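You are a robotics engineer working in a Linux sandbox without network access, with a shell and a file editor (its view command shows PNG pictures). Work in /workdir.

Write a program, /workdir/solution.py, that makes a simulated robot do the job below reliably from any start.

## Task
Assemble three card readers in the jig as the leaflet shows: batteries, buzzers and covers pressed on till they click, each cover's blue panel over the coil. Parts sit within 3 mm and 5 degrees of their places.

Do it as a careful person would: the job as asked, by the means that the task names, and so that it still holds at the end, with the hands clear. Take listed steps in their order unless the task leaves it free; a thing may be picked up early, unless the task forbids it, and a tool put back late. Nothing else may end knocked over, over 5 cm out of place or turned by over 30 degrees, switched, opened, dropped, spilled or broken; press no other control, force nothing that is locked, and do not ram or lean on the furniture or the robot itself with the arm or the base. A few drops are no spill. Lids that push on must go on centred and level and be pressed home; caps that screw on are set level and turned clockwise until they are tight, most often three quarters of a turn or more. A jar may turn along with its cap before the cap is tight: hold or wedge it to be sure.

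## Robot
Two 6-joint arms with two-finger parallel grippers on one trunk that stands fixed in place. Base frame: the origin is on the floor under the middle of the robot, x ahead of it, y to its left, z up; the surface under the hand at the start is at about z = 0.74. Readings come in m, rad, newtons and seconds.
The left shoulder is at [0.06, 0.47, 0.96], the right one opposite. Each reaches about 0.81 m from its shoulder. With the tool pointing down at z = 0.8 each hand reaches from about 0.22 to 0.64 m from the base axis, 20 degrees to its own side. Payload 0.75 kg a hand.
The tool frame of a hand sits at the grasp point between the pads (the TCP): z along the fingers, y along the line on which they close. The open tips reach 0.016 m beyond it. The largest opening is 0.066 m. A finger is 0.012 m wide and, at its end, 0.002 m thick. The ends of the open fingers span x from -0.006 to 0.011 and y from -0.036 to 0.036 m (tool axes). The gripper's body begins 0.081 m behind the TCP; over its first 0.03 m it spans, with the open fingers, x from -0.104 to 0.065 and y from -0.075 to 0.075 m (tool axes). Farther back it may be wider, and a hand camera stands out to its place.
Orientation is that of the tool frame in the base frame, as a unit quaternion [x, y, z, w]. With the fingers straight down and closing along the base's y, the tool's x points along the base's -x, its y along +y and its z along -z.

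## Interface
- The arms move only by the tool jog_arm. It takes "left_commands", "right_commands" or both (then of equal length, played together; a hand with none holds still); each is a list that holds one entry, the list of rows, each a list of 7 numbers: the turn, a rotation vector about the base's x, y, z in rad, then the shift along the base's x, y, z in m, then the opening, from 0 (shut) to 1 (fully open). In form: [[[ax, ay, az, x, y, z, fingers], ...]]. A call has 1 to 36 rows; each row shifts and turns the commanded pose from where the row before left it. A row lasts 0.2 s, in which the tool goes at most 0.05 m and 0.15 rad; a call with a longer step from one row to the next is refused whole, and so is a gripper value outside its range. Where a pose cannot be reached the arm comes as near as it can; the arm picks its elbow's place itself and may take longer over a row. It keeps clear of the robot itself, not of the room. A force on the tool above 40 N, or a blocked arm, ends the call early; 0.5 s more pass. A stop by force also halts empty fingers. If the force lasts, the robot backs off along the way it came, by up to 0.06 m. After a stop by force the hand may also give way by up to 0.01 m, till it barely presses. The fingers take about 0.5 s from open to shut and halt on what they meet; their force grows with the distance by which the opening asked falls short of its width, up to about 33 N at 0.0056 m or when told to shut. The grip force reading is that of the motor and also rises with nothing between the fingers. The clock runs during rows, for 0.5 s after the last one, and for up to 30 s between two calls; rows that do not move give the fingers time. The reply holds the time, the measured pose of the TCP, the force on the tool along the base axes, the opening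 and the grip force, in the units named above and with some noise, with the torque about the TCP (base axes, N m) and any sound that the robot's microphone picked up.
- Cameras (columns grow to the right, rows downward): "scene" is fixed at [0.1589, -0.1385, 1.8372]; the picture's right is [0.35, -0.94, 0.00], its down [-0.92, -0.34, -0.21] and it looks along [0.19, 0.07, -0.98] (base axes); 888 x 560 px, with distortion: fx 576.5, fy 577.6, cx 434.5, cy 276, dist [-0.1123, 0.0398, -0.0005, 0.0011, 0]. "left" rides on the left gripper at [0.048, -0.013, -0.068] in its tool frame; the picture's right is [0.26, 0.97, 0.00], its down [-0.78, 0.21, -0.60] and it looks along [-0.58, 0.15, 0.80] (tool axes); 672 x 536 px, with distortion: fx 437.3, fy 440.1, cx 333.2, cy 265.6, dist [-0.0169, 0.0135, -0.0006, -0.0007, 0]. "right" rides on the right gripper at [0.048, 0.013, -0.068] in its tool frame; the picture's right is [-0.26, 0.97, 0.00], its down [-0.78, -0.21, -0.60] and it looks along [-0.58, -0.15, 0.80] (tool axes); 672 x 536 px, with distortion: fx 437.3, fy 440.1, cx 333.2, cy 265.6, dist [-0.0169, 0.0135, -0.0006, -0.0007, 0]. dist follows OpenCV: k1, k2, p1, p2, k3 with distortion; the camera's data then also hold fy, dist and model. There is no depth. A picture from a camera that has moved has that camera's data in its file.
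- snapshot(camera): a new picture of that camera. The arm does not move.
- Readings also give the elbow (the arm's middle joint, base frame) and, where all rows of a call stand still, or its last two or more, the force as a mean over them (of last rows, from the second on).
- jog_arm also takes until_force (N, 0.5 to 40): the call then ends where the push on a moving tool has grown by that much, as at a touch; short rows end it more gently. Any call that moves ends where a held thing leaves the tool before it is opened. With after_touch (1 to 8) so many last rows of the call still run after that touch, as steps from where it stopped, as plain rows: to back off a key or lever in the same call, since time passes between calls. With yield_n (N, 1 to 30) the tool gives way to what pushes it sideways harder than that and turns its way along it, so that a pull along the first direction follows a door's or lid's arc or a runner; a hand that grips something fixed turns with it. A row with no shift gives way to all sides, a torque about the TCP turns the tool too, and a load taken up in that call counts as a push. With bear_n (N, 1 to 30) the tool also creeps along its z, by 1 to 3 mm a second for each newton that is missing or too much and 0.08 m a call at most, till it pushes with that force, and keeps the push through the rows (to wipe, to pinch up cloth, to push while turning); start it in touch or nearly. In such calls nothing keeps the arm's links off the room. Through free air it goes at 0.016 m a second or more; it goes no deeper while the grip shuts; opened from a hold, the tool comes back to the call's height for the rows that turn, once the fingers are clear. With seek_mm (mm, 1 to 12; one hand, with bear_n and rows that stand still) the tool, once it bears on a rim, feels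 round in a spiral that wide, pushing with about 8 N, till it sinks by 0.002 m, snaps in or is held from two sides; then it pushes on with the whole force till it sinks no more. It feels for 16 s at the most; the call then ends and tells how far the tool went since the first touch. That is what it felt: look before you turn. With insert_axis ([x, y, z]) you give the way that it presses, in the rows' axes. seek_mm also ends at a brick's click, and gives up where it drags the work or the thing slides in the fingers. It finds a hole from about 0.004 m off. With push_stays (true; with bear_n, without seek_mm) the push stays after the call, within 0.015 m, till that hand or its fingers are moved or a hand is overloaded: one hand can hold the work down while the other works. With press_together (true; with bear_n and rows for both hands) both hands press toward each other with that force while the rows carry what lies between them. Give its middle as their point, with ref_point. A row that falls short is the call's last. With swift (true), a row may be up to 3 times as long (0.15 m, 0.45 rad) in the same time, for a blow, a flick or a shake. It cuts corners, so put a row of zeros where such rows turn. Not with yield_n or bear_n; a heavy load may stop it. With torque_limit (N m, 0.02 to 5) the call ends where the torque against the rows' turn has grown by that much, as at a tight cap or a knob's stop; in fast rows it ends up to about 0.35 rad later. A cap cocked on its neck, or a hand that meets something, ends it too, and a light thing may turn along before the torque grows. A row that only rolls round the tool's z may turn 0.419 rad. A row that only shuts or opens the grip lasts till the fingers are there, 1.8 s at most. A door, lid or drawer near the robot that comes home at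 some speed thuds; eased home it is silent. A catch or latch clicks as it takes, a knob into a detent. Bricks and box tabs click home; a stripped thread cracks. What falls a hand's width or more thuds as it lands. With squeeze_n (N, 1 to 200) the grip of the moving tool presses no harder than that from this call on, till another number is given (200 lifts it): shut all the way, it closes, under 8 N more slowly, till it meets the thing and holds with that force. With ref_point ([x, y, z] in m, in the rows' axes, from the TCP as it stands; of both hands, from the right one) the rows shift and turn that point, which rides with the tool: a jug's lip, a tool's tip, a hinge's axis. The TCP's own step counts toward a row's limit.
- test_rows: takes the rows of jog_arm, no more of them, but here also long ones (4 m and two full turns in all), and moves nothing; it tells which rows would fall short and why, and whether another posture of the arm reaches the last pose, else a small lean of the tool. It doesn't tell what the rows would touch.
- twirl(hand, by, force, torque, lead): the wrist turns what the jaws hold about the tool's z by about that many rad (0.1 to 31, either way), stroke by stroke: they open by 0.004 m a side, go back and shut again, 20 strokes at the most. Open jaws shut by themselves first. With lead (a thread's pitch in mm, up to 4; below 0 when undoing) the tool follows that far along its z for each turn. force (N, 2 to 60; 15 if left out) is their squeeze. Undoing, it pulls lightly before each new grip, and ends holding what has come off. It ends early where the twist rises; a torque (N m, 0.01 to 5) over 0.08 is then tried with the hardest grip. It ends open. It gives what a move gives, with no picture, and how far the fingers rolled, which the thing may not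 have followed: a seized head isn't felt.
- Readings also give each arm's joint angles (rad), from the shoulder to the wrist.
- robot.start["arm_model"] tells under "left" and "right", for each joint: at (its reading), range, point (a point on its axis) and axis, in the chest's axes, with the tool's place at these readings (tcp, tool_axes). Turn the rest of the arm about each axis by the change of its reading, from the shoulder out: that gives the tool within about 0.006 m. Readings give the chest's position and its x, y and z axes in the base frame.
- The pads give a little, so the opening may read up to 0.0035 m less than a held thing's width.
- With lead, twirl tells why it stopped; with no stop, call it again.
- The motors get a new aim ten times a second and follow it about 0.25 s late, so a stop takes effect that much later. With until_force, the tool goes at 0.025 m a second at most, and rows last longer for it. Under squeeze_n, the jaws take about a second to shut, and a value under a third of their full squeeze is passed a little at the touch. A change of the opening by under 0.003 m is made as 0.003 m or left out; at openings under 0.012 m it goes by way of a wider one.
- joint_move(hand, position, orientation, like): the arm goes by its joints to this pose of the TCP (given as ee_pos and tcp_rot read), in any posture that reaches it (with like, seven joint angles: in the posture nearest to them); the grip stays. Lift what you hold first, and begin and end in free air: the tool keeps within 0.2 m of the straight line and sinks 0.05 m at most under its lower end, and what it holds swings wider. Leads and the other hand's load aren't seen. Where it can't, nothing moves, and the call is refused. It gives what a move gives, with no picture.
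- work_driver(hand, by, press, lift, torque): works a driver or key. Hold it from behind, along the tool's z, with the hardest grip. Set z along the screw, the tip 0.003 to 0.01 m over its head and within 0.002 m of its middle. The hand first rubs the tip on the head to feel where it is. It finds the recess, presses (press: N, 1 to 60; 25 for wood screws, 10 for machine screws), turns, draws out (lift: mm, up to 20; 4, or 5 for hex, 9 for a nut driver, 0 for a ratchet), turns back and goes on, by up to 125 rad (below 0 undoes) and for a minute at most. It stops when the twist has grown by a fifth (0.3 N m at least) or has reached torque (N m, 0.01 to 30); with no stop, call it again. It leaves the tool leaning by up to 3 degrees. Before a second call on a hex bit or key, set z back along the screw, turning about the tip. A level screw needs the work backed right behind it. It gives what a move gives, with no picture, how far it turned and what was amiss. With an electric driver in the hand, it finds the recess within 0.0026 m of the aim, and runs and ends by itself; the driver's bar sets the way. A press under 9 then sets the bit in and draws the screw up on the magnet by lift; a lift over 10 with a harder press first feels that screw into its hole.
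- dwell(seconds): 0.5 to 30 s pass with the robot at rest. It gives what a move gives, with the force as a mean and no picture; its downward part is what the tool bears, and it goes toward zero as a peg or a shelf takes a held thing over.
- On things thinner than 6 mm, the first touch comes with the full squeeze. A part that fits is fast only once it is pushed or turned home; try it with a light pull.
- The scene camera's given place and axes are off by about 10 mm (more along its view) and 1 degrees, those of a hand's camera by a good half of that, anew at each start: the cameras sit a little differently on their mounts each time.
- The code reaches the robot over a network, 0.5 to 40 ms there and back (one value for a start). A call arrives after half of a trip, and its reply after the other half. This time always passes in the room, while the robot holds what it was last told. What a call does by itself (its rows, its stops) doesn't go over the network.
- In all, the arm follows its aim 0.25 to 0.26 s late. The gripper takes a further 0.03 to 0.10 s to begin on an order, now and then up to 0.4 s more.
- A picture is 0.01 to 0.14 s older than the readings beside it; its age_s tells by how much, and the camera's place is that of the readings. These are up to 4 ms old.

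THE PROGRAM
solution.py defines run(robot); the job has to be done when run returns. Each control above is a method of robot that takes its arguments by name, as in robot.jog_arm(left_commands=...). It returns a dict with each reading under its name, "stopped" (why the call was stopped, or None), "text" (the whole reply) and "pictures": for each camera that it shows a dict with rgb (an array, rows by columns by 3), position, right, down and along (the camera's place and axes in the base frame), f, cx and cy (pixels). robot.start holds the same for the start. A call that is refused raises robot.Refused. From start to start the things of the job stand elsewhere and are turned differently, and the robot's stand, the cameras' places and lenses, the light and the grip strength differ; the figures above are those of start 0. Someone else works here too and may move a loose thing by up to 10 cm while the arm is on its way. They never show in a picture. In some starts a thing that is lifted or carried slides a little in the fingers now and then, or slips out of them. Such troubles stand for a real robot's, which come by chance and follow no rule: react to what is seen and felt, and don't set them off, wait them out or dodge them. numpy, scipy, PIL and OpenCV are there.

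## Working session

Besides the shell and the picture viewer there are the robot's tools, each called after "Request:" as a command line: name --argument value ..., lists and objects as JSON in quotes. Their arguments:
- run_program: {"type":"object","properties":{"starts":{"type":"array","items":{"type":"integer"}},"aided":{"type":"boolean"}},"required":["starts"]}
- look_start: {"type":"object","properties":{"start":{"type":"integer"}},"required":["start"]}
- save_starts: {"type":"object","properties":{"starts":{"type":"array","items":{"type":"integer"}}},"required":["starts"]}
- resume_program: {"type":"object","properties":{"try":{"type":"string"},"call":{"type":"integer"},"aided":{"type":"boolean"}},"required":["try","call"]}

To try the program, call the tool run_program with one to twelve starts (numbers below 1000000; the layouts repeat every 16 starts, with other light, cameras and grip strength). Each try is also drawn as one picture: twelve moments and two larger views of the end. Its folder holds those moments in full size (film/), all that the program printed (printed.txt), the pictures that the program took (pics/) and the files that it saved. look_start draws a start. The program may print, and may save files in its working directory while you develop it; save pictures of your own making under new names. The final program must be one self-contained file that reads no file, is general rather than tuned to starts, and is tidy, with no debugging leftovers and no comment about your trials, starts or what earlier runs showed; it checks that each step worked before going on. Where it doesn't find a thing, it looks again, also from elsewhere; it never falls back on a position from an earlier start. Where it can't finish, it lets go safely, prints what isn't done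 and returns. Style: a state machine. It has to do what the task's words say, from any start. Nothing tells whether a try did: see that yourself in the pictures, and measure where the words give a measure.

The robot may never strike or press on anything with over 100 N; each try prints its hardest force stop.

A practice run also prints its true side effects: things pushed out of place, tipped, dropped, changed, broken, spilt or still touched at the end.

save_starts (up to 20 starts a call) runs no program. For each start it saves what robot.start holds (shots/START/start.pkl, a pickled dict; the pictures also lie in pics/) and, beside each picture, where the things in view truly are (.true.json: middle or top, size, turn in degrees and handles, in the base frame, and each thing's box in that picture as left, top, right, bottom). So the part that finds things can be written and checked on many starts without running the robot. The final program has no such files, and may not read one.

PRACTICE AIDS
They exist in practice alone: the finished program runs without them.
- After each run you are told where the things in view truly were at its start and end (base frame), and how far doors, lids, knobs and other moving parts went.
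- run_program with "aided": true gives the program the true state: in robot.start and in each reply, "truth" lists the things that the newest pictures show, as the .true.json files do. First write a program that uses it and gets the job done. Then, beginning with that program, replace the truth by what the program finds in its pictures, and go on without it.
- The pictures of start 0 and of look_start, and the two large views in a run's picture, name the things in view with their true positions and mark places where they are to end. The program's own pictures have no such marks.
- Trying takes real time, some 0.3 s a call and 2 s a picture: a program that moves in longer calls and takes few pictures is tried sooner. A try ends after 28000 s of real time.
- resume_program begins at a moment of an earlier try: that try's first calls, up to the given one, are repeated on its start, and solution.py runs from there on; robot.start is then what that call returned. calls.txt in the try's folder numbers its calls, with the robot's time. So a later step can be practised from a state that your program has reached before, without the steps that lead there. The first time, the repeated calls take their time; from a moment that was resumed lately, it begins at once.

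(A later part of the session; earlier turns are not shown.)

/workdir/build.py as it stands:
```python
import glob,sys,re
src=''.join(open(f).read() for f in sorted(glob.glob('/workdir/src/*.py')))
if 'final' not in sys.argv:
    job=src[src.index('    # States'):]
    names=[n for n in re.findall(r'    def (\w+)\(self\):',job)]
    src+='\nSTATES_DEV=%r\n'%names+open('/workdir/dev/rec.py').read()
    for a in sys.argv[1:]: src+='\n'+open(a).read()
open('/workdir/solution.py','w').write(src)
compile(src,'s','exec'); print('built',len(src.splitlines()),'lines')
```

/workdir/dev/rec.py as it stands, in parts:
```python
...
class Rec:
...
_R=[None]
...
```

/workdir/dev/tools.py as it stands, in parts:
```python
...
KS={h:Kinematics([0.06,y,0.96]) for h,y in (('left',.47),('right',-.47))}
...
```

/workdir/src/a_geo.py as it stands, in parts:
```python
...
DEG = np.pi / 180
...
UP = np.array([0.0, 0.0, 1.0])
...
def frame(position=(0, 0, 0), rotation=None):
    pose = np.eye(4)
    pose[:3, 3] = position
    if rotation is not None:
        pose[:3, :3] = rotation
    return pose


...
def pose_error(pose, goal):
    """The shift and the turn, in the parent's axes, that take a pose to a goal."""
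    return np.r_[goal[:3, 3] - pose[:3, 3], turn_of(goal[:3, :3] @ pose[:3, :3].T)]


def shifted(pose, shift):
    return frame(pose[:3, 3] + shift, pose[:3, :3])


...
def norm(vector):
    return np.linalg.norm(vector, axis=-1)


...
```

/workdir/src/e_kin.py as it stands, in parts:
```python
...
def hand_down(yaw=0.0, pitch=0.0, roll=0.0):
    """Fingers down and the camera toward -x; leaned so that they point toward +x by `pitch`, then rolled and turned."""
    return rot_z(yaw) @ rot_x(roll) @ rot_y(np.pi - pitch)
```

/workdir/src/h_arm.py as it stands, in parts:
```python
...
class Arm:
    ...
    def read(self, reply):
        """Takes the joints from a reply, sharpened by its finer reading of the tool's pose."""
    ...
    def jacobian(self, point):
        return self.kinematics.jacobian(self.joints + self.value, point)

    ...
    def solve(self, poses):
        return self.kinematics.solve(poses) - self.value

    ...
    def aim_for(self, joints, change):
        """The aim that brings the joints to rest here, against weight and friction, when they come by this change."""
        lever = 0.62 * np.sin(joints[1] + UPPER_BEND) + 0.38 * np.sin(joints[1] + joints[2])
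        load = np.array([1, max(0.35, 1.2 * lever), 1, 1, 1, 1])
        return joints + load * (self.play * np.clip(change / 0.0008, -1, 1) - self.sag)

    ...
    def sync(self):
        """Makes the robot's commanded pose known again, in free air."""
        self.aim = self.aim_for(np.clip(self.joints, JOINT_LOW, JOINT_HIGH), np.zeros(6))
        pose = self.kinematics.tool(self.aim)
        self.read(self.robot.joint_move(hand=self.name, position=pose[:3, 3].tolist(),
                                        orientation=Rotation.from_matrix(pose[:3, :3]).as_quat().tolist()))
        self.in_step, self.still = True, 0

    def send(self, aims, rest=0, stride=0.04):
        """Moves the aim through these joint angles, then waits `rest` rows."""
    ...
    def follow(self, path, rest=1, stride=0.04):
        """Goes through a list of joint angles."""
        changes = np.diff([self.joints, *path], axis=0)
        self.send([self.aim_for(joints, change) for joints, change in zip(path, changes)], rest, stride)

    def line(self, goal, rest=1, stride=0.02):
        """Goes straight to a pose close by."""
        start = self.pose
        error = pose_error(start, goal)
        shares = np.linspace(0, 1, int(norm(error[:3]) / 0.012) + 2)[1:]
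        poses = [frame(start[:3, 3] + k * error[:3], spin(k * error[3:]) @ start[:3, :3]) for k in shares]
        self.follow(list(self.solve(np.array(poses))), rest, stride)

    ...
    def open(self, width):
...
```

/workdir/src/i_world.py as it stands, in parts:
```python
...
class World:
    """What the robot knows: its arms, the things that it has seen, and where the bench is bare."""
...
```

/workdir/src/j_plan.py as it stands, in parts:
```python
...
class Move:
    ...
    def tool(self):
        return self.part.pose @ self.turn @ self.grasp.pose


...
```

```bash
cd /workdir && cat > dev/n3.py <<'E'
exec(open('/workdir/dev/rp.py').read())
O=pickle.load(open(glob.glob('/workdir/runs/%s*/out.pkl'%sys.argv[1])[0],'rb')); K=KS['left']
f=lambda v,s=1e3:' '.join('%5.1f'%x for x in v*s)
q0=O[0][2]; t0=0
for tag,a,q,t in O:
    e=pose_error(K.tool(a),K.tool(q))
    if tag[0]=='stair': print('%-10s dq %s | q-aim %s'%(tag[2:],f(q-q0),f(q-a)))
    else: print('%-22s q-aim %s | cart %s | %s  dt %.1f'%(tag,f(q-a),f(e[:3]),f(e[3:]),t-t0))
    t0=t
E
python3 dev/n3.py 008
```

```text
(0, 1)     dq   0.0   0.0   0.0   0.0   0.0   0.0 | q-aim   0.6   8.2  -2.4  -3.0   8.1   1.4
(0, 2)     dq   0.0  -0.1   0.5   0.0   0.3   0.0 | q-aim  -0.3   8.1  -1.9  -3.0   8.4   1.4
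(0, 3)     dq   0.4   1.9   0.5  -0.1   0.3   0.1 | q-aim  -1.0  10.0  -1.9  -3.1   8.3   1.5
(0, 4)     dq   0.4   1.7   1.4  -0.1  -0.5   0.0 | q-aim  -2.0   9.9  -1.0  -3.0   7.5   1.4
(0, 5)     dq   0.4   2.0   1.7  -0.1  -0.5   0.0 | q-aim  -3.0  10.1  -0.8  -3.0   7.6   1.4
(0, 6)     dq   0.2   2.1   1.7  -0.2  -0.6   0.0 | q-aim  -4.2  10.3  -0.7  -3.1   7.5   1.4
(0, 7)     dq   1.5   1.9   4.9   2.2  -7.2  -2.8 | q-aim  -3.8  10.1   2.5  -0.7   0.9  -1.4
(0, 6)     dq   1.6   2.0   5.2   2.3  -7.1  -2.8 | q-aim  -2.8  10.2   2.8  -0.7   1.0  -1.4
(0, 5)     dq   1.6   2.2   5.4   2.3  -7.1  -4.8 | q-aim  -1.8  10.4   3.0  -0.7   1.0  -3.4
(0, 4)     dq   1.4   2.8   5.1   3.3  -6.7  -4.9 | q-aim  -1.0  11.0   2.6   0.3   1.4  -3.5
(0, 3)     dq   1.8   3.2   5.3   3.7  -6.8  -6.5 | q-aim   0.4  11.4   2.9   0.7   1.3  -5.1
(0, 2)     dq   1.8   3.5   5.4   3.4  -6.8  -4.9 | q-aim   1.4  11.7   3.0   0.4   1.2  -3.5
(0, 1)     dq   1.3   2.9   7.2   5.1  -8.5  -5.1 | q-aim   2.0  11.1   4.8   2.1  -0.4  -3.7
(0, 0)     dq  -0.1   3.4   6.7   4.8  -9.0  -5.4 | q-aim   1.6  11.6   4.3   1.8  -0.9  -4.0
(0, -1)    dq  -0.2   3.6   6.8   4.8  -9.0  -5.4 | q-aim   2.5  11.7   4.4   1.8  -0.9  -4.0
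(0, -2)    dq  -0.2   3.7   6.9   4.8  -9.0  -5.4 | q-aim   3.5  11.9   4.4   1.8  -1.0  -4.0
(0, -3)    dq  -2.1   3.9   7.1   4.8  -9.2  -5.0 | q-aim   2.5  12.1   4.7   1.8  -1.1  -3.6
(0, -4)    dq  -2.4   3.3   8.8   0.1 -11.0   0.2 | q-aim   3.2  11.4   6.4  -2.9  -2.9   1.6
(2, 1)     dq  -2.7   3.7   9.0   2.6 -11.1   0.3 | q-aim  -1.0  11.9   4.6  -0.4  -3.0   1.7
(2, 2)     dq  -2.3   3.8  13.8   2.8 -14.2   0.3 | q-aim  -0.6  12.0   7.4  -0.2  -6.1   1.7
(2, 3)     dq  -2.5   4.0  13.5   3.1  -4.5   0.3 | q-aim  -0.9  12.2   5.1   0.1   3.6   1.7
(2, 4)     dq  -2.5   4.0  13.5   3.1  -4.5   0.3 | q-aim  -0.9  12.2   3.1   0.1   3.6   1.7
(2, 5)     dq  -2.4   4.2  14.3   2.8  -9.0   0.3 | q-aim  -0.7  12.4   1.9  -0.1  -0.9   1.7
(2, 6)     dq  -2.0   4.2  17.7   3.2 -10.7   0.3 | q-aim  -0.4  12.3   3.3   0.2  -2.7   1.7
(2, 7)     dq  -2.5   4.2  21.4   3.0 -14.0   0.2 | q-aim  -0.9  12.3   5.0   0.1  -6.0   1.6
(2, 6)     dq  -2.5   4.2  21.6   3.0 -13.9   0.2 | q-aim  -0.8  12.4   7.2   0.1  -5.9   1.6
(2, 5)     dq  -2.3   4.5  21.4   2.9 -12.1  -0.2 | q-aim  -0.7  12.7   9.0  -0.1  -4.0   1.2
(2, 4)     dq  -2.3   4.1  22.0   2.9 -10.3  -0.1 | q-aim  -0.7  12.2  11.6  -0.0  -2.2   1.3
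(2, 3)     dq  -2.3   4.9  18.7   2.7  -5.0  -0.1 | q-aim  -0.7  13.0  10.3  -0.2   3.0   1.3
(2, 2)     dq  -2.0   4.9  18.3   2.0  -7.4   0.0 | q-aim  -0.4  13.0  11.9  -0.9   0.7   1.4
(2, 1)     dq  -2.3   5.1  15.9   2.1  -7.1   0.4 | q-aim  -0.7  13.3  11.5  -0.9   0.9   1.8
(2, 0)     dq  -2.4   5.0  12.2   1.8  -3.8   2.0 | q-aim  -0.7  13.2   9.8  -1.1   4.3   3.4
(2, -1)    dq  -2.1   5.3  11.1   0.1  -3.4   2.2 | q-aim  -0.5  13.5  10.7  -2.9   4.7   3.6
(2, -2)    dq  -2.0   5.3  10.7   0.1  -3.6   2.3 | q-aim  -0.4  13.5  12.3  -2.9   4.5   3.7
(2, -3)    dq  -1.9   5.6   3.3  -0.1  -1.8   2.4 | q-aim  -0.3  13.8   6.9  -3.1   6.3   3.8
(2, -4)    dq  -2.2   5.6   3.0  -0.3  -2.0   2.3 | q-aim  -0.6  13.8   8.6  -3.2   6.1   3.7
(3, 1)     dq  -1.9   5.8   3.8   1.4  -3.5   3.8 | q-aim  -0.3  13.9   1.4  -3.6   4.5   5.2
(3, 2)     dq  -2.0   5.8   3.8   1.6  -3.4   3.8 | q-aim  -0.4  14.0   1.4  -5.3   4.7   5.2
(3, 3)     dq  -2.0   6.0   3.8   1.6  -3.5   3.8 | q-aim  -0.4  14.1   1.4  -7.3   4.6   5.2
(3, 4)     dq  -1.8   6.1   3.9   1.5  -3.3   3.8 | q-aim  -0.2  14.3   1.5  -9.5   4.8   5.2
(3, 5)     dq  -1.8   5.7   8.9   6.6  -9.2   3.7 | q-aim  -0.1  13.9   6.5  -6.3  -1.1   5.1
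(3, 6)     dq  -1.8   6.4   7.8   6.6  -8.5   3.7 | q-aim  -0.1  14.6   5.4  -8.3  -0.4   5.1
(3, 7)     dq  -1.6   6.1   8.8   6.7  -9.1   3.7 | q-aim  -0.0  14.2   6.4 -10.3  -1.0   5.1
(3, 6)     dq  -1.5   6.0   8.9   6.7  -9.0   3.7 | q-aim   0.1  14.2   6.5  -8.2  -0.9   5.1
(3, 5)     dq  -1.5   6.2   8.9   6.7  -9.1   3.7 | q-aim   0.1  14.3   6.5  -6.2  -1.0   5.1
(3, 4)     dq  -1.6   6.3   9.1   7.0  -8.8   3.7 | q-aim   0.1  14.4   6.7  -4.0  -0.8   5.1
(3, 3)     dq  -1.6   6.3   9.1   7.0  -8.8   3.7 | q-aim   0.1  14.4   6.7  -2.0  -0.8   5.1
(3, 2)     dq  -1.4   6.2   9.2   7.0  -8.8   3.7 | q-aim   0.2  14.4   6.8   0.0  -0.7   5.1
(3, 1)     dq  -1.4   6.4   9.2   6.8  -8.7   3.7 | q-aim   0.2  14.6   6.8   1.9  -0.6   5.1
(3, 0)     dq  -1.4   6.4   9.0   3.2  -7.0   0.1 | q-aim   0.2  14.6   6.6   0.2   1.1   1.5
(3, -1)    dq  -1.4   6.4   9.0   3.2  -7.0   0.1 | q-aim   0.2  14.6   6.6   2.2   1.1   1.5
(3, -2)    dq  -1.4   6.4   9.0   3.2  -7.0  -1.9 | q-aim   0.2  14.6   6.6   4.2   1.1  -0.5
(3, -3)    dq  -1.3   6.4   8.9   3.0  -6.8  -1.9 | q-aim   0.3  14.6   6.5   6.0   1.2  -0.5
(3, -4)    dq  -1.8   7.3   7.4  -9.1  -5.1   4.0 | q-aim  -0.1  15.4   5.0  -4.1   3.0   5.4
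(4, 1)     dq  -1.4   7.2   7.4  -3.7  -1.9   4.4 | q-aim   0.2  15.3   5.0  -6.7   4.2   5.8
(4, 2)     dq  -1.3   7.2   7.3  -3.5  -2.2   4.4 | q-aim   0.3  15.3   4.9  -6.5   1.9   5.8
(4, 3)     dq  -1.6   7.1   7.4  -2.1  -2.1   4.2 | q-aim  -0.0  15.3   5.0  -5.0  -0.0   5.6
(4, 4)     dq  -1.4   7.0   7.2  -1.9   3.1   3.8 | q-aim   0.2  15.2   4.8  -4.8   3.2   5.2
(4, 5)     dq  -1.7   7.1   7.1  -0.4   3.0   3.6 | q-aim  -0.1  15.3   4.7  -3.4   1.1   5.0
(4, 6)     dq  -1.6   7.1   7.2  -0.4   3.1   3.6 | q-aim   0.0  15.2   4.8  -3.3  -0.8   5.0
(4, 7)     dq  -1.8   7.1   9.8  -0.1   3.5   4.0 | q-aim  -0.2  15.2   7.4  -3.1  -2.4   5.4
(4, 6)     dq  -1.7   6.8  10.3  -0.1   3.3   4.0 | q-aim  -0.0  14.9   7.9  -3.0  -0.7   5.4
(4, 5)     dq  -1.7   6.8  10.3  -0.1   3.3   4.0 | q-aim  -0.0  14.9   7.9  -3.0   1.3   5.4
(4, 4)     dq  -1.7   6.8  10.3  -0.1   3.3   4.0 | q-aim  -0.0  14.9   7.9  -3.0   3.3   5.4
(4, 3)     dq  -1.6   7.1   9.7  -0.1   3.5   4.0 | q-aim   0.0  15.2   7.3  -3.0   5.6   5.4
(4, 2)     dq  -1.6   7.0   9.5  -0.1   3.4   4.0 | q-aim   0.0  15.2   7.1  -3.0   7.4   5.4
(4, 1)     dq  -1.3   6.9   9.3  -1.8   3.1   4.2 | q-aim   0.3  15.1   6.9  -4.8   9.2   5.6
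(4, 0)     dq  -1.4   7.3   8.1  -1.8   3.7   4.2 | q-aim   0.3  15.5   5.7  -4.8  11.8   5.6
(4, -1)    dq  -1.0   7.4   7.8  -1.8  -8.7   5.0 | q-aim   0.7  15.6   5.4  -4.7   1.4   6.4
(4, -2)    dq  -1.0   7.4   7.8  -1.8  -8.7   5.0 | q-aim   0.7  15.6   5.4  -4.7   3.4   6.4
(4, -3)    dq  -0.9   7.5   7.7  -1.7  -8.8   5.0 | q-aim   0.8  15.7   5.3  -4.7   5.3   6.4
(4, -4)    dq  -0.9   7.5   7.4  -1.7  -8.9   5.0 | q-aim   0.7  15.6   5.0  -4.7   7.2   6.4
('down', 'A', 1)       q-aim   0.5  14.1   4.1  -2.9   5.3   6.0 | cart  -3.5   2.5  -8.6 |  13.5  19.8  -4.0  dt 1.9
('down', 'A', 2)       q-aim   0.4  13.1   2.5  -3.0   7.7   6.2 | cart  -3.4   2.4  -7.6 |  13.4  19.7  -4.0  dt 1.0
('down', 'A', 3)       q-aim   0.4  12.2   0.8  -3.1  10.7   6.4 | cart  -3.3   2.4  -6.7 |  13.6  19.9  -4.0  dt 0.9
('down', 'A', 4)       q-aim   0.6  10.6  -0.1  -3.2   8.9   6.2 | cart  -2.6   1.9  -5.6 |  10.8  16.7  -3.6  dt 0.9
('down', 'A', 5)       q-aim   0.6   9.1   0.4  -3.2   8.9   6.3 | cart  -2.6   1.9  -5.0 |  10.1  16.0  -3.8  dt 0.9
('down', 'A', 6)       q-aim   0.5  10.8  -0.8  -3.4   9.9   6.5 | cart  -2.7   1.8  -5.5 |  11.0  17.2  -3.9  dt 0.9
('down', 'A', 7)       q-aim   0.5  10.5  -1.4  -3.5  10.4   6.6 | cart  -2.6   1.7  -5.2 |  10.7  16.9  -4.0  dt 0.9
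('down', 'A', 8)       q-aim   0.6  10.9  -2.6  -3.5  10.5   6.8 | cart  -2.3   1.6  -5.1 |  10.3  16.4  -4.0  dt 0.9
('down', 'A', 9)       q-aim   0.6  11.6  -2.8  -3.6  10.1   6.9 | cart  -2.3   1.5  -5.4 |  10.3  16.5  -4.1  dt 0.9
('down', 'A', 10)      q-aim  -0.0  10.3  -3.4  -2.2   8.3   6.8 | cart  -1.7   1.0  -4.5 |   8.8  12.8  -5.4  dt 1.0
('down', 'A', 11)      q-aim   0.1  12.6  -3.3  -2.4   9.0   7.0 | cart  -2.1   1.4  -5.8 |  10.7  15.4  -5.2  dt 0.9
('down', 'A', 12)      q-aim   0.3  11.2  -3.9  -2.5   8.0   7.2 | cart  -1.6   1.0  -4.8 |   8.7  13.1  -5.2  dt 0.9
('appr', 'A', 1, 0)    q-aim   1.6   5.9   3.3   1.9  -2.0   6.5 | cart  -0.4   1.8  -4.0 |   6.5   4.6  -5.8  dt 4.3
('appr', 'A', 1, 1)    q-aim   0.5   7.8   0.9  -0.7  -0.9   5.3 | cart  -0.8   0.8  -4.3 |   4.9   6.5  -4.5  dt 3.7
('appr', 'A', 1, 2)    q-aim   1.7   8.3  -2.1  -0.0   3.1  -3.7 | cart  -0.2   1.4  -3.8 |   5.6   7.2   5.6  dt 3.8
('appr', 'A', 1, 3)    q-aim   1.9  10.0  -1.0   4.0   3.9  -2.1 | cart  -0.3   2.4  -4.9 |  10.9   7.7   2.5  dt 3.7
('appr', 'A', 1, 4)    q-aim   2.0   7.4   1.5   3.9  -1.5   3.1 | cart   0.2   2.0  -4.2 |   7.7   3.6  -2.9  dt 3.7
('appr', 'A', 1, 5)    q-aim   2.1   6.5   2.0   0.0  -3.5   4.4 | cart   0.0   1.4  -3.9 |   3.5   3.9  -2.5  dt 3.7
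('appr', 'A', 1, 6)    q-aim   1.7  12.1  -2.1   1.9   2.7  -0.3 | cart  -0.3   1.9  -5.7 |   9.4   8.7   1.3  dt 3.7
('appr', 'A', 1, 7)    q-aim   2.8   9.5  -0.7  -0.7  -0.2   4.8 | cart   0.1   1.7  -4.7 |   5.4   7.1  -1.7  dt 3.8
('rest', 'A', 1, 7)    q-aim   2.4   9.8  -0.3  -0.1  -0.1   5.1 | cart  -0.2   1.7  -5.0 |   6.3   7.4  -2.6  dt 0.9
('appr', 'A', 1, 8)    q-aim   1.3  10.5  -1.3   3.6  -1.5   6.4 | cart   0.3   1.4  -5.0 |   7.9   3.9  -6.8  dt 3.5
('rest', 'A', 1, 8)    q-aim   1.1  10.7  -1.1   3.5  -1.5   6.4 | cart   0.1   1.4  -5.2 |   8.2   4.3  -6.9  dt 0.9
('appr', 'A', 1, 9)    q-aim   2.4   9.7  -1.0  -1.3  -1.4   6.7 | cart   0.1   1.2  -4.8 |   4.3   6.4  -3.9  dt 3.7
('rest', 'A', 1, 9)    q-aim   2.2   9.5   0.1  -1.1  -2.0   6.7 | cart  -0.1   1.3  -4.9 |   4.6   6.5  -4.1  dt 0.9
('appr', 'A', 2, 0)    q-aim   3.2   8.9   1.2  -3.1  -3.9   3.2 | cart   0.1   1.4  -4.9 |   2.0   6.6   1.0  dt 3.8
('appr', 'A', 2, 1)    q-aim   3.5   9.4  -0.1  -2.7  -2.6   1.7 | cart   0.3   1.5  -4.8 |   2.4   6.7   2.8  dt 3.7
('appr', 'A', 2, 2)    q-aim   0.4  13.8  -3.5  -4.6  -0.1   5.6 | cart  -0.9  -0.0  -6.2 |   3.7  10.5  -3.2  dt 3.7
('appr', 'A', 2, 3)    q-aim   0.2  13.1  -0.6   2.5   0.8  -1.7 | cart  -1.0   1.5  -6.6 |  10.0   8.8   0.8  dt 3.7
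('appr', 'A', 2, 4)    q-aim   1.7  13.3  -5.7  -0.7   4.8  -0.0 | cart  -0.1   1.2  -5.4 |   7.5   9.9   2.3  dt 3.7
('appr', 'A', 2, 5)    q-aim   0.5   9.8  -1.7   2.4  -1.4  -3.5 | cart   0.1   0.8  -4.6 |   5.5   3.9   2.8  dt 3.8
('appr', 'A', 2, 6)    q-aim   3.9   7.9   1.9   0.4  -4.6   6.1 | cart   0.7   2.1  -4.6 |   4.0   3.9  -2.6  dt 3.7
('appr', 'A', 2, 7)    q-aim   3.2   9.5   0.6  -1.3  -1.7   5.2 | cart   0.0   1.8  -5.1 |   4.8   7.3  -1.6  dt 3.7
('rest', 'A', 2, 7)    q-aim   2.6  10.1   0.8  -1.5  -1.7   5.5 | cart  -0.3   1.6  -5.5 |   5.2   8.0  -2.4  dt 0.9
('appr', 'A', 2, 8)    q-aim   1.0  13.1   0.4   0.8   2.1  -3.5 | cart  -1.3   1.9  -7.0 |  10.1  11.6   4.2  dt 3.7
('rest', 'A', 2, 8)    q-aim   0.5  13.7  -0.1   2.2   2.3  -3.7 | cart  -1.3   1.9  -7.1 |  11.3  11.0   3.4  dt 1.0
('appr', 'A', 2, 9)    q-aim   0.2  13.1  -2.4   2.0  -0.9   3.3 | cart  -0.3   0.8  -6.1 |   7.8   6.5  -4.0  dt 3.7
('rest', 'A', 2, 9)    q-aim   0.2  13.7  -2.2   1.8  -0.9   3.3 | cart  -0.4   0.9  -6.5 |   8.3   7.2  -3.9  dt 0.9
('jm', 'A', 0)         q-aim  -1.6  16.4  -2.7   2.3   0.8   1.4 | cart  -1.3   0.5  -7.7 |  10.8   9.9  -3.9  dt 0.7
('jm', 'A', 1)         q-aim  -1.6  16.7  -1.9   2.0   1.3   1.4 | cart  -1.7   0.8  -8.1 |  11.7  11.3  -3.7  dt 0.7
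('jm', 'A', 2)         q-aim  -2.7  14.9  -2.4   2.1   3.9   0.3 | cart  -2.1   0.4  -7.1 |  11.9  11.5  -3.6  dt 0.8
('jm', 'A', 3)         q-aim  -3.6  17.6   2.6   2.3  -0.3  -0.7 | cart  -3.3   0.8  -9.8 |  14.1  14.1  -3.8  dt 0.7
('jm', 'A', 4)         q-aim  -1.5  20.3   1.2   1.9  -0.1   1.4 | cart  -2.6   1.6 -10.8 |  14.9  15.4  -3.7  dt 0.7
('jm', 'A', 5)         q-aim  -1.9  11.1  12.2   2.0  -1.5   0.8 | cart  -4.4   2.7  -9.2 |  15.2  15.7  -3.7  dt 0.7
('down', 'B', 1)       q-aim  -1.8   5.0   4.2  -6.1   2.7   6.4 | cart  -3.0   0.2  -5.1 |   7.3  11.4  -6.3  dt 3.6
('down', 'B', 2)       q-aim  -1.5   6.0   3.7  -6.3   1.9   6.8 | cart  -2.8   0.2  -5.5 |   7.1  11.4  -6.5  dt 1.0
('down', 'B', 3)       q-aim  -1.9   6.4   3.2  -6.5   2.1   6.4 | cart  -3.0   0.0  -5.6 |   7.0  11.6  -6.4  dt 0.9
('down', 'B', 4)       q-aim  -1.5   6.9   2.7  -6.6   3.1   6.6 | cart  -3.0   0.3  -5.8 |   7.7  12.3  -6.0  dt 0.9
('down', 'B', 5)       q-aim  -1.7   6.3   3.4  -7.0   1.1   7.3 | cart  -2.9  -0.1  -5.6 |   6.2  11.3  -7.2  dt 0.9
('down', 'B', 6)       q-aim  -1.4   7.5   1.6  -7.0   3.7   7.8 | cart  -2.9   0.3  -5.9 |   7.9  12.5  -6.8  dt 0.9
('down', 'B', 7)       q-aim  -1.7   6.8   3.5  -5.8   0.7   8.0 | cart  -2.8   0.1  -5.8 |   7.3  10.5  -8.0  dt 0.9
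('down', 'B', 8)       q-aim  -1.3   5.8  11.4  -5.5  -2.2   5.0 | cart  -3.4   1.2  -7.8 |   9.6  13.2  -5.5  dt 1.0
('down', 'B', 9)       q-aim  -1.5   7.8  10.4  -6.2   0.2   5.1 | cart  -3.9   1.5  -8.9 |  11.9  15.9  -5.1  dt 0.9
('down', 'B', 10)      q-aim  -1.5   6.2  11.1  -6.1  -1.4   5.5 | cart  -3.7   1.2  -8.0 |  10.1  14.3  -5.8  dt 0.9
('down', 'B', 11)      q-aim  -1.1   6.5  10.0  -6.5   1.0   6.1 | cart  -3.7   1.6  -8.0 |  11.3  15.4  -5.4  dt 0.9
('down', 'B', 12)      q-aim  -1.1   5.9   8.6  -6.4   1.3   6.9 | cart  -3.4   1.3  -7.1 |  10.3  14.1  -6.1  dt 0.9
('appr', 'B', 1, 0)    q-aim   1.8  14.7   2.5  -0.4   9.5  -1.4 | cart  -1.9   4.2 -10.9 |  19.8  17.3   5.0  dt 4.8
('appr', 'B', 1, 1)    q-aim   4.2   9.4   7.6  -0.2   2.8   7.4 | cart  -0.3   4.6  -8.9 |  17.4  12.0  -2.3  dt 4.1
('appr', 'B', 1, 2)    q-aim   0.8   7.1  12.6   1.2  -0.9   0.6 | cart  -1.9   3.4  -9.0 |  15.4  11.2  -0.1  dt 4.1
('appr', 'B', 1, 3)    q-aim   4.5  10.0  10.4  -0.5  -0.2   4.7 | cart  -0.4   4.8 -10.1 |  16.6  12.9   0.1  dt 4.1
('appr', 'B', 1, 4)    q-aim   2.4   8.1   7.5   0.3   1.2   2.3 | cart  -0.8   3.4  -7.9 |  13.8  10.3   0.4  dt 4.1
('appr', 'B', 1, 5)    q-aim   1.7  11.4   7.4   4.2  -2.4  -3.0 | cart  -0.5   3.3  -9.7 |  14.2   7.8   3.2  dt 4.2
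('appr', 'B', 1, 6)    q-aim   2.5  10.2   6.1   2.3   0.6   3.4 | cart  -0.4   3.6  -8.7 |  15.5   8.8  -0.9  dt 4.1
('appr', 'B', 1, 7)    q-aim   1.2   9.3   6.3   1.4  -3.2   1.3 | cart  -0.6   2.2  -8.0 |  10.9   7.0  -0.9  dt 4.3
('rest', 'B', 1, 7)    q-aim   1.0  10.2   6.1   1.6  -2.7   1.3 | cart  -0.8   2.3  -8.5 |  11.8   7.4  -1.0  dt 0.9
('appr', 'B', 1, 8)    q-aim   2.4  14.6   3.3   0.2   3.7   1.9 | cart  -1.0   3.7 -10.7 |  17.3  13.4   1.3  dt 4.1
('rest', 'B', 1, 8)    q-aim   2.2  14.6   3.3   0.2   3.7   1.9 | cart  -1.1   3.6 -10.7 |  17.3  13.5   1.1  dt 1.0
('appr', 'B', 1, 9)    q-aim   2.5  16.5   3.6  -2.0   0.1   4.3 | cart  -1.1   3.2 -12.0 |  15.6  14.1  -1.2  dt 3.9
('rest', 'B', 1, 9)    q-aim   2.4  16.8   3.4  -2.0   0.3   4.3 | cart  -1.2   3.2 -12.1 |  15.8  14.2  -1.3  dt 0.9
('appr', 'B', 2, 0)    q-aim   2.4  16.7   4.4  -0.1   0.4   0.5 | cart  -1.0   3.6 -12.3 |  16.6  13.9   2.0  dt 4.1
('appr', 'B', 2, 1)    q-aim   2.6  18.8  -8.3  -3.9   5.5   0.3 | cart  -0.3   2.0  -9.6 |   9.9  13.0   3.9  dt 4.1
('appr', 'B', 2, 2)    q-aim   2.7  11.1   2.6   2.8  -1.5   0.5 | cart   0.5   2.8  -7.9 |  11.3   5.7   1.4  dt 4.1
('appr', 'B', 2, 3)    q-aim   3.3  12.8   5.8   0.4  -3.1   1.2 | cart   0.0   3.3 -10.1 |  12.4   9.6   1.6  dt 4.2
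('appr', 'B', 2, 4)    q-aim   3.9  11.3   4.9  -3.0  -2.5   3.8 | cart  -0.0   3.0  -9.0 |   9.8  10.7   0.3  dt 4.1
('appr', 'B', 2, 5)    q-aim   2.5   7.6   9.3   1.5  -5.7  -0.5 | cart  -0.1   2.9  -7.8 |   9.3   6.4   1.7  dt 4.1
('appr', 'B', 2, 6)    q-aim   3.7  10.7   3.8  -0.4  -5.5   0.6 | cart   0.8   2.5  -7.9 |   6.8   6.3   2.1  dt 4.1
('appr', 'B', 2, 7)    q-aim   2.2   8.7   5.0   0.6  -3.9  -1.5 | cart   0.0   2.2  -7.2 |   7.4   6.2   2.8  dt 4.2
('rest', 'B', 2, 7)    q-aim   1.9   9.0   5.9   0.8  -4.1  -1.6 | cart  -0.2   2.2  -7.6 |   8.2   6.7   2.5  dt 0.9
('appr', 'B', 2, 8)    q-aim   1.0  13.4  -1.6   4.6  -0.7  -1.5 | cart   0.3   1.9  -7.8 |  10.9   3.9   1.5  dt 4.1
('rest', 'B', 2, 8)    q-aim   1.5  13.9  -1.0   2.6  -0.2  -1.6 | cart   0.1   2.1  -8.5 |  10.9   6.4   2.6  dt 0.9
('appr', 'B', 2, 9)    q-aim   2.5  13.5  -2.7   0.3   4.5   3.2 | cart  -0.0   2.7  -8.0 |  13.0   9.1   0.3  dt 4.1
('rest', 'B', 2, 9)    q-aim   2.2  14.1  -2.4   0.2   4.6   3.2 | cart  -0.3   2.7  -8.4 |  13.6   9.8   0.1  dt 1.0
('jm', 'B', 0)         q-aim   0.7  13.3   2.9  -0.0   0.9   0.7 | cart  -1.3   2.3  -9.6 |  13.3  10.9   0.2  dt 0.7
('jm', 'B', 1)         q-aim   0.7  13.4   3.1  -0.0   1.0   0.7 | cart  -1.4   2.4  -9.8 |  13.7  11.2   0.3  dt 0.7
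('jm', 'B', 2)         q-aim   0.3   9.1  10.6   0.3   2.4  -0.7 | cart  -2.5   3.4  -9.7 |  16.9  14.0   1.4  dt 0.7
('jm', 'B', 3)         q-aim   0.1  12.4   2.0  -1.9   6.8   0.0 | cart  -2.3   2.5  -9.1 |  15.1  14.8   1.6  dt 0.7
('jm', 'B', 4)         q-aim   0.4   9.0  14.2  -1.4  -0.1  -0.9 | cart  -2.9   3.5 -10.9 |  16.5  16.1   1.4  dt 0.8
('jm', 'B', 5)         q-aim   2.4  20.3   1.0  -2.5   3.1   1.7 | cart  -1.4   3.5 -13.6 |  17.6  17.3   1.8  dt 0.7
```

```bash
cd /workdir && cat > dev/x2.py <<'E'
def nudge(arm,error,point,share,gain,ridge,rest):
    W=np.array([1,1,0.6,0.03,0.03,0.08])
    rates=arm.jacobian(point)*W[:,None]
    change=gain*np.linalg.solve(rates.T@rates+np.diag(np.array(ridge)**2),rates.T@(error*W))
    middle=arm.aim_for(arm.joints,np.zeros(6)); edge=arm.aim_for(arm.joints,change/2)-middle
    slack=arm.aim-middle
    slack=np.where(change>0,np.maximum(slack,share*edge),np.minimum(slack,share*edge)) if share else slack
    slack=np.where(np.abs(change)>0.0005,slack,arm.aim-middle)
    arm.send([middle+slack+change],rest=rest)
VAR={'a':(0,1.0,[.02,.02,.02,.02,.02,.02],0),'b':(0.5,0.8,[.02,.05,.05,.05,.02,.02],0),'c':(0.5,0.8,[.02,.05,.25,.1,.02,.02],0),'d':(0.7,0.7,[.02,.05,.05,.1,.12,.02],0)}
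def run(robot):
    R=_R[0]=Rec(robot); W=World(R); arm=W.arms[0]; out=[]
    arm.sync(); W.arms[1].sync(); W.arms[1].follow([W.arms[1].solve(frame([0.28,-0.47,0.97],hand_down()))])
    rng=np.random.default_rng(int(abs(robot.start['left_ee_pos'][0])*1e5)); pt=np.array([0.003,0,0.02])
    try:
      for name,pose in (('A',frame([0.47,0.15,0.83],hand_down(0,5*DEG))),('B',frame([0.50,0.0,0.83],hand_down(-20*DEG,20*DEG))),('C',frame([0.35,0.3,0.83],hand_down(60*DEG,-10*DEG)))):
        for v,par in VAR.items():
            goal=shifted(pose,rng.normal(size=3)*[.01,.01,.002]); arm.follow([arm.solve(shifted(goal,0.035*UP+rng.normal(size=3)*.003))],rest=1)
            arm.line(shifted(goal,0.009*UP)); tr=[]; level=0.006; 
            for k in range(22):
                here=arm.pose@frame(pt); e=pose_error(here,goal@frame(pt)); tr.append(e.copy()); lat=norm(e[:2])
                if level>0 and lat<0.0005 and -e[2]<level+0.001: level=0; tr.append(np.full(6,np.nan))
                if level==0 and e[2]>-0.0005: break
                e[2]=np.clip(e[2]+level,-0.002,0)
                nudge(arm,e,here[:3,3],*par)
            out.append((name,v,np.array(tr)))
    except BaseException: print(traceback.format_exc())
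    pickle.dump(out,open('out.pkl','wb'))
E
python3 build.py dev/x2.py
```

```text
built 1828 lines
```

Request:
run_program --starts '[6,22,38,54]'

```text
start 6: the program ran to its end; ended at 129 s after 154 calls; force stops 0; side effects: none; picture: runs/009_start6/film.png
truly, at the start (base frame, m): reader chassis middle [0.47, 0.144, 0.749], turned 55.0 degrees; reader board middle [0.313, 0.228, 0.756], turned -93.0 degrees; reader chassis middle [0.299, 0.351, 0.749], turned 164.0 degrees; reader board middle [0.313, 0.15, 0.756], turned -88.0 degrees; reader chassis middle [0.421, 0.303, 0.749], turned -7.0 degrees; reader board middle [0.313, 0.072, 0.756], turned -86.0 degrees; battery pack middle [0.321, -0.085, 0.747], turned -140.0 degrees; buzzer middle [0.392, -0.394, 0.747], turned -101.0 degrees; reader cover middle [0.339, -0.336, 0.75], turned -92.0 degrees; battery pack middle [0.341, -0.469, 0.747], turned -46.0 degrees; buzzer middle [0.59, -0.37, 0.747], turned -172.0 degrees; reader cover middle [0.46, -0.385, 0.75], turned -8.0 degrees; battery pack middle [0.31, -0.224, 0.747], turned -135.0 degrees; buzzer middle [0.26, -0.118, 0.747], turned -178.0 degrees; reader cover middle [0.442, -0.571, 0.75], turned 33.0 degrees; leaflet middle [0.611, -0.088, 0.887], turned -90.0 degrees
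truly, at the end (base frame, m): reader chassis middle [0.47, 0.144, 0.749], turned 55.0 degrees; reader board middle [0.313, 0.228, 0.756], turned -93.0 degrees; reader chassis middle [0.299, 0.351, 0.749], turned 164.0 degrees; reader board middle [0.313, 0.15, 0.756], turned -88.0 degrees; reader chassis middle [0.421, 0.303, 0.749], turned -7.0 degrees; reader board middle [0.313, 0.072, 0.756], turned -86.0 degrees; battery pack middle [0.321, -0.085, 0.747], turned -140.0 degrees; buzzer middle [0.392, -0.394, 0.747], turned -101.0 degrees; reader cover middle [0.339, -0.336, 0.75], turned -92.0 degrees; battery pack middle [0.341, -0.469, 0.747], turned -46.0 degrees; buzzer middle [0.59, -0.37, 0.747], turned -172.0 degrees; reader cover middle [0.46, -0.385, 0.75], turned -8.0 degrees; battery pack middle [0.31, -0.224, 0.747], turned -135.0 degrees; buzzer middle [0.26, -0.118, 0.747], turned -178.0 degrees; reader cover middle [0.442, -0.571, 0.75], turned 33.0 degrees

start 22: the program ran to its end; ended at 116 s after 136 calls; force stops 0; side effects: none; picture: runs/009_start22/film.png
truly, at the start (base frame, m): reader chassis middle [0.47, 0.144, 0.749], turned 55.0 degrees; reader board middle [0.313, 0.228, 0.756], turned -93.0 degrees; reader chassis middle [0.299, 0.351, 0.749], turned 164.0 degrees; reader board middle [0.313, 0.15, 0.756], turned -88.0 degrees; reader chassis middle [0.421, 0.303, 0.749], turned -7.0 degrees; reader board middle [0.313, 0.072, 0.756], turned -86.0 degrees; battery pack middle [0.321, -0.085, 0.747], turned -140.0 degrees; buzzer middle [0.392, -0.394, 0.747], turned -101.0 degrees; reader cover middle [0.339, -0.336, 0.75], turned -92.0 degrees; battery pack middle [0.341, -0.469, 0.747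], turned -46.0 degrees; buzzer middle [0.59, -0.37, 0.747], turned -172.0 degrees; reader cover middle [0.46, -0.385, 0.75], turned -8.0 degrees; battery pack middle [0.31, -0.224, 0.747], turned -135.0 degrees; buzzer middle [0.26, -0.118, 0.747], turned -178.0 degrees; reader cover middle [0.442, -0.571, 0.75], turned 33.0 degrees; leaflet middle [0.611, -0.088, 0.887], turned -90.0 degrees
truly, at the end (base frame, m): reader chassis middle [0.47, 0.144, 0.749], turned 55.0 degrees; reader board middle [0.313, 0.228, 0.756], turned -93.0 degrees; reader chassis middle [0.299, 0.351, 0.749], turned 164.0 degrees; reader board middle [0.313, 0.15, 0.756], turned -88.0 degrees; reader chassis middle [0.421, 0.303, 0.749], turned -7.0 degrees; reader board middle [0.313, 0.072, 0.756], turned -86.0 degrees; battery pack middle [0.321, -0.085, 0.747], turned -140.0 degrees; buzzer middle [0.392, -0.394, 0.747], turned -101.0 degrees; reader cover middle [0.339, -0.336, 0.75], turned -92.0 degrees; battery pack middle [0.341, -0.469, 0.747], turned -46.0 degrees; buzzer middle [0.59, -0.37, 0.747], turned -172.0 degrees; reader cover middle [0.46, -0.385, 0.75], turned -8.0 degrees; battery pack middle [0.31, -0.224, 0.747], turned -135.0 degrees; buzzer middle [0.26, -0.118, 0.747], turned -178.0 degrees; reader cover middle [0.442, -0.571, 0.75], turned 33.0 degrees

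start 38: the program ran to its end; ended at 122 s after 140 calls; force stops 0; side effects: none; picture: runs/009_start38/film.png
truly, at the start (base frame, m): reader chassis middle [0.47, 0.144, 0.749], turned 55.0 degrees; reader board middle [0.313, 0.228, 0.756], turned -93.0 degrees; reader chassis middle [0.299, 0.351, 0.749], turned 164.0 degrees; reader board middle [0.313, 0.15, 0.756], turned -88.0 degrees; reader chassis middle [0.421, 0.303, 0.749], turned -7.0 degrees; reader board middle [0.313, 0.072, 0.756], turned -86.0 degrees; battery pack middle [0.321, -0.085, 0.747], turned -140.0 degrees; buzzer middle [0.392, -0.394, 0.747], turned -101.0 degrees; reader cover middle [0.339, -0.336, 0.75], turned -92.0 degrees; battery pack middle [0.341, -0.469, 0.747], turned -46.0 degrees; buzzer middle [0.59, -0.37, 0.747], turned -172.0 degrees; reader cover middle [0.46, -0.385, 0.75], turned -8.0 degrees; battery pack middle [0.31, -0.224, 0.747], turned -135.0 degrees; buzzer middle [0.26, -0.118, 0.747], turned -178.0 degrees; reader cover middle [0.442, -0.571, 0.75], turned 33.0 degrees; leaflet middle [0.611, -0.088, 0.887], turned -90.0 degrees
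truly, at the end (base frame, m): reader chassis middle [0.47, 0.144, 0.749], turned 55.0 degrees; reader board middle [0.313, 0.228, 0.756], turned -93.0 degrees; reader chassis middle [0.299, 0.351, 0.749], turned 164.0 degrees; reader board middle [0.313, 0.15, 0.756], turned -88.0 degrees; reader chassis middle [0.421, 0.303, 0.749], turned -7.0 degrees; reader board middle [0.313, 0.072, 0.756], turned -86.0 degrees; battery pack middle [0.321, -0.085, 0.747], turned -140.0 degrees; buzzer middle [0.392, -0.394, 0.747], turned -101.0 degrees; reader cover middle [0.339, -0.336, 0.75], turned -92.0 degrees; battery pack middle [0.341, -0.469, 0.747], turned -46.0 degrees; buzzer middle [0.59, -0.37, 0.747], turned -172.0 degrees; reader cover middle [0.46, -0.385, 0.75], turned -8.0 degrees; battery pack middle [0.31, -0.224, 0.747], turned -135.0 degrees; buzzer middle [0.26, -0.118, 0.747], turned -178.0 degrees; reader cover middle [0.442, -0.571, 0.75], turned 33.0 degrees

start 54: the program ran to its end; ended at 103 s after 120 calls; force stops 0; side effects: none; picture: runs/009_start54/film.png
truly, at the start (base frame, m): reader chassis middle [0.47, 0.144, 0.749], turned 55.0 degrees; reader board middle [0.313, 0.228, 0.756], turned -93.0 degrees; reader chassis middle [0.299, 0.351, 0.749], turned 164.0 degrees; reader board middle [0.313, 0.15, 0.756], turned -88.0 degrees; reader chassis middle [0.421, 0.303, 0.749], turned -7.0 degrees; reader board middle [0.313, 0.072, 0.756], turned -86.0 degrees; battery pack middle [0.321, -0.085, 0.747], turned -140.0 degrees; buzzer middle [0.392, -0.394, 0.747], turned -101.0 degrees; reader cover middle [0.339, -0.336, 0.75], turned -92.0 degrees; battery pack middle [0.341, -0.469, 0.747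], turned -46.0 degrees; buzzer middle [0.59, -0.37, 0.747], turned -172.0 degrees; reader cover middle [0.46, -0.385, 0.75], turned -8.0 degrees; battery pack middle [0.31, -0.224, 0.747], turned -135.0 degrees; buzzer middle [0.26, -0.118, 0.747], turned -178.0 degrees; reader cover middle [0.442, -0.571, 0.75], turned 33.0 degrees; leaflet middle [0.611, -0.088, 0.887], turned -90.0 degrees
truly, at the end (base frame, m): reader chassis middle [0.47, 0.144, 0.749], turned 55.0 degrees; reader board middle [0.313, 0.228, 0.756], turned -93.0 degrees; reader chassis middle [0.299, 0.351, 0.749], turned 164.0 degrees; reader board middle [0.313, 0.15, 0.756], turned -88.0 degrees; reader chassis middle [0.421, 0.303, 0.749], turned -7.0 degrees; reader board middle [0.313, 0.072, 0.756], turned -86.0 degrees; battery pack middle [0.321, -0.085, 0.747], turned -140.0 degrees; buzzer middle [0.392, -0.394, 0.747], turned -101.0 degrees; reader cover middle [0.339, -0.336, 0.75], turned -92.0 degrees; battery pack middle [0.341, -0.469, 0.747], turned -46.0 degrees; buzzer middle [0.59, -0.37, 0.747], turned -172.0 degrees; reader cover middle [0.46, -0.385, 0.75], turned -8.0 degrees; battery pack middle [0.31, -0.224, 0.747], turned -135.0 degrees; buzzer middle [0.26, -0.118, 0.747], turned -178.0 degrees; reader cover middle [0.442, -0.571, 0.75], turned 33.0 degrees; leaflet middle [0.611, -0.088, 0.887], turned -90.0 degrees
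```

```bash
cd /workdir; cat > dev/n4.py <<'E'
import sys,pickle,glob,numpy as np
rows={}
for f in sorted(glob.glob('/workdir/runs/%s*/out.pkl'%sys.argv[1])):
    for name,v,tr in pickle.load(open(f,'rb')):
        s=' '.join('|' if np.isnan(e[0]) else '%.1f'%(np.hypot(*e[:2])*1e3) for e in tr)
        rows.setdefault(v,[]).append('%s %-90s z %.1f tilt %.1f yaw %.1f'%(name,s,tr[-1][2]*1e3,np.hypot(*tr[-1][3:5])*57,tr[-1][5]*57))
for v in rows: print(v); print('\n'.join(sorted(rows[v])))
E
python3 dev/n4.py 009
```

```text
a
A 0.9 0.8 0.9 1.0 0.9 0.9 0.8 1.9 2.0 0.7 0.6 0.3 | 0.6 1.0 0.6                              z 1.1 tilt 0.1 yaw -0.4
A 1.2 0.8 0.6 0.7 1.1 1.8 1.2 0.8 0.7 0.8 0.9 0.7 0.7 0.9 1.0 1.5 0.6 0.2 | 0.2 0.6 1.4      z 0.5 tilt 0.4 yaw -0.1
A 1.8 0.7 1.6 1.5 0.8 0.7 0.5 0.6 0.8 0.9 0.9 1.2 1.2 0.3 | 0.2 1.3 1.4 1.6                  z 0.7 tilt 0.5 yaw -0.2
A 2.2 1.2 1.9 1.0 0.7 1.2 1.4 1.1 1.1 1.7 1.8 1.4 1.6 0.4 | 0.4 1.1 1.0 1.6 2.3 1.7 0.6      z 0.7 tilt 0.2 yaw -0.1
B 1.6 1.6 0.1 | 1.0 1.8 2.7                                                                  z 2.5 tilt 0.5 yaw -0.3
B 1.7 2.2 0.9 0.7 2.2 1.4 0.3 |                                                              z nan tilt nan yaw nan
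B 2.0 3.1 1.3 0.3 | 0.5                                                                      z 1.6 tilt 0.2 yaw -0.2
B 2.1 1.0 2.1 1.2 1.9 1.5 0.4 | 0.5 0.3 2.9 0.1 0.9                                          z 2.8 tilt 0.5 yaw 0.1
C 0.4 0.3 | 0.0 0.3 0.2                                                                      z -0.4 tilt 0.1 yaw -0.1
C 0.5 0.7 1.0 1.5 2.3 0.5 0.5 0.9 1.0 0.8 0.2 | 1.1 2.4 1.1                                  z 0.0 tilt 0.1 yaw 0.1
C 0.6 0.7 0.7 0.4 | 0.2 1.1                                                                  z -0.4 tilt 0.3 yaw -0.1
C 2.1 1.2 2.2 1.7 0.8 2.2 0.7 0.3 | 0.8 0.8 0.4                                              z 0.7 tilt 0.3 yaw 0.3
b
A 0.7 0.4 | 0.1 0.6 0.6 0.5                                                                  z -0.0 tilt 0.2 yaw 0.0
A 1.3 0.6 0.4 | 0.5 1.0 0.9 1.2                                                              z 1.4 tilt 0.1 yaw -0.1
A 1.4 0.4 | 1.0 1.4 2.1 0.8                                                                  z 1.1 tilt 0.1 yaw -0.1
A 1.7 2.2 0.6 1.0 1.0 0.9 2.0 1.1 0.3 | 1.6 1.3                                              z 0.0 tilt 0.2 yaw 0.2
B 1.1 1.0 2.6 1.4 1.2 1.9 0.5 0.6 1.7 1.5 1.1 0.6 0.4 |                                      z nan tilt nan yaw nan
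B 1.6 2.6 1.3 1.2 2.1 1.3 1.2 2.7 0.9 0.8 0.7 0.6 0.5 0.7 1.1 2.3 2.2 1.1 1.4 1.4 0.9 1.9    z -1.4 tilt 0.3 yaw -0.3
B 1.7 1.7 2.0 1.8 2.0 1.4 0.2 | 1.2                                                          z 0.3 tilt 0.2 yaw 0.1
B 23.2 2.1 6.4 1.9 1.2 0.1 |                                                                 z nan tilt nan yaw nan
C 0.2 1.1 1.4 0.8 0.8 0.4 | 1.1 1.6 1.4 0.5                                                  z 0.3 tilt 0.3 yaw -0.2
C 0.6 0.4 | 0.4 0.3 0.6 0.5 0.2                                                              z 1.3 tilt 0.3 yaw -0.0
C 0.7 0.8 0.5 0.3 | 0.4 1.2 1.2 0.5                                                          z 0.2 tilt 0.2 yaw 0.1
C 0.8 0.3 | 0.2 0.5 0.4 1.0                                                                  z -0.4 tilt 0.3 yaw -0.1
c
A 0.7 0.7 0.5 | 1.8 0.3 0.9 0.8 0.2                                                          z 0.3 tilt 0.5 yaw 0.2
A 0.7 1.7 0.5 0.4 | 0.4 0.1 0.4 0.3                                                          z -0.5 tilt 0.1 yaw -0.0
A 0.9 0.4 | 1.1 0.7 0.3 0.2                                                                  z 0.4 tilt 0.1 yaw -0.1
A 1.1 1.4 0.8 0.9 0.5 | 0.4 0.5 1.0 0.7                                                      z 1.2 tilt 0.2 yaw 0.0
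B 1.3 1.7 0.7 0.2 | 0.5 1.1 0.3                                                              z 0.3 tilt 0.2 yaw 0.0
B 1.5 3.4 1.4 1.0 0.0 | 0.3 0.7                                                              z 0.5 tilt 0.2 yaw 0.0
B 1.6 1.5 0.4 | 1.1 2.5 1.6 0.9 1.4 0.7 1.3 1.1                                              z -0.0 tilt 0.3 yaw 0.2
B 1.9 1.2 0.8 1.2 2.8 0.6 0.5 |                                                              z nan tilt nan yaw nan
C 0.7 0.6 1.0 1.6 1.4 0.2 | 0.3 0.5 0.8 1.1                                                  z 0.2 tilt 0.2 yaw 0.2
C 0.8 0.1 0.3 | 0.9 1.2 0.9                                                                  z 0.5 tilt 0.6 yaw 0.1
C 1.6 1.4 1.0 0.5 0.3 | 0.6 0.5 1.2 0.5                                                      z -0.1 tilt 0.4 yaw 0.1
C 1.7 1.1 1.6 1.0 0.8 0.7 0.7 0.9 0.9 0.3 | 1.2 1.0 0.5 1.3                                  z 0.2 tilt 0.3 yaw -0.1
d
A 1.1 1.3 1.0 0.5 0.8 1.4 0.7 0.7 0.7 0.5 0.9 0.2 | 0.4 1.3                                  z -0.3 tilt 0.6 yaw -0.1
A 1.2 2.0 1.4 0.5 0.3 | 1.3 0.8 0.7                                                          z 0.3 tilt 0.4 yaw 0.2
A 1.5 1.9 1.7 1.5 1.0 1.6 0.5 | 0.5 1.4                                                      z 0.8 tilt 0.6 yaw 0.1
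A 1.7 2.6 2.3 0.9 0.7 0.5 | 0.7 0.8 0.9                                                      z 0.7 tilt 0.5 yaw -0.1
B 1.6 4.1 1.2 1.5 5.3 0.4 |                                                                  z nan tilt nan yaw nan
B 1.9 0.3 | 0.7 0.5 1.3 2.1                                                                  z 3.7 tilt 0.7 yaw -0.1
B 2.0 1.9 1.0 1.1 1.2 1.0 2.0 2.3 1.4 1.4 1.7 4.1 0.2 |                                      z nan tilt nan yaw nan
B 2.5 0.5 0.7 2.5 1.3 0.7 1.6 0.7 1.0 0.2 |                                                  z nan tilt nan yaw nan
C 0.6 1.4 1.1 0.5 0.4 | 0.4 1.3 0.2 0.3                                                      z -0.2 tilt 0.7 yaw 0.2
C 0.9 1.0 0.8 1.5 1.6 2.0 1.7 0.9 0.5 0.9 0.8 1.0 1.0 1.2 1.0 0.8 0.4 | 0.1 0.2 0.5          z 0.1 tilt 0.3 yaw -0.1
C 2.0 1.1 1.4 1.3 0.7 1.0 1.4 1.3 1.2 1.1 0.9 0.5 | 0.4 1.2 0.9                              z 0.0 tilt 0.7 yaw 0.1
C 2.1 1.1 1.2 1.4 0.9 1.0 1.1 0.7 0.6 1.2 1.0 1.2 0.8 0.6 0.5 | 0.3 1.0                      z 0.3 tilt 0.4 yaw -0.2
```

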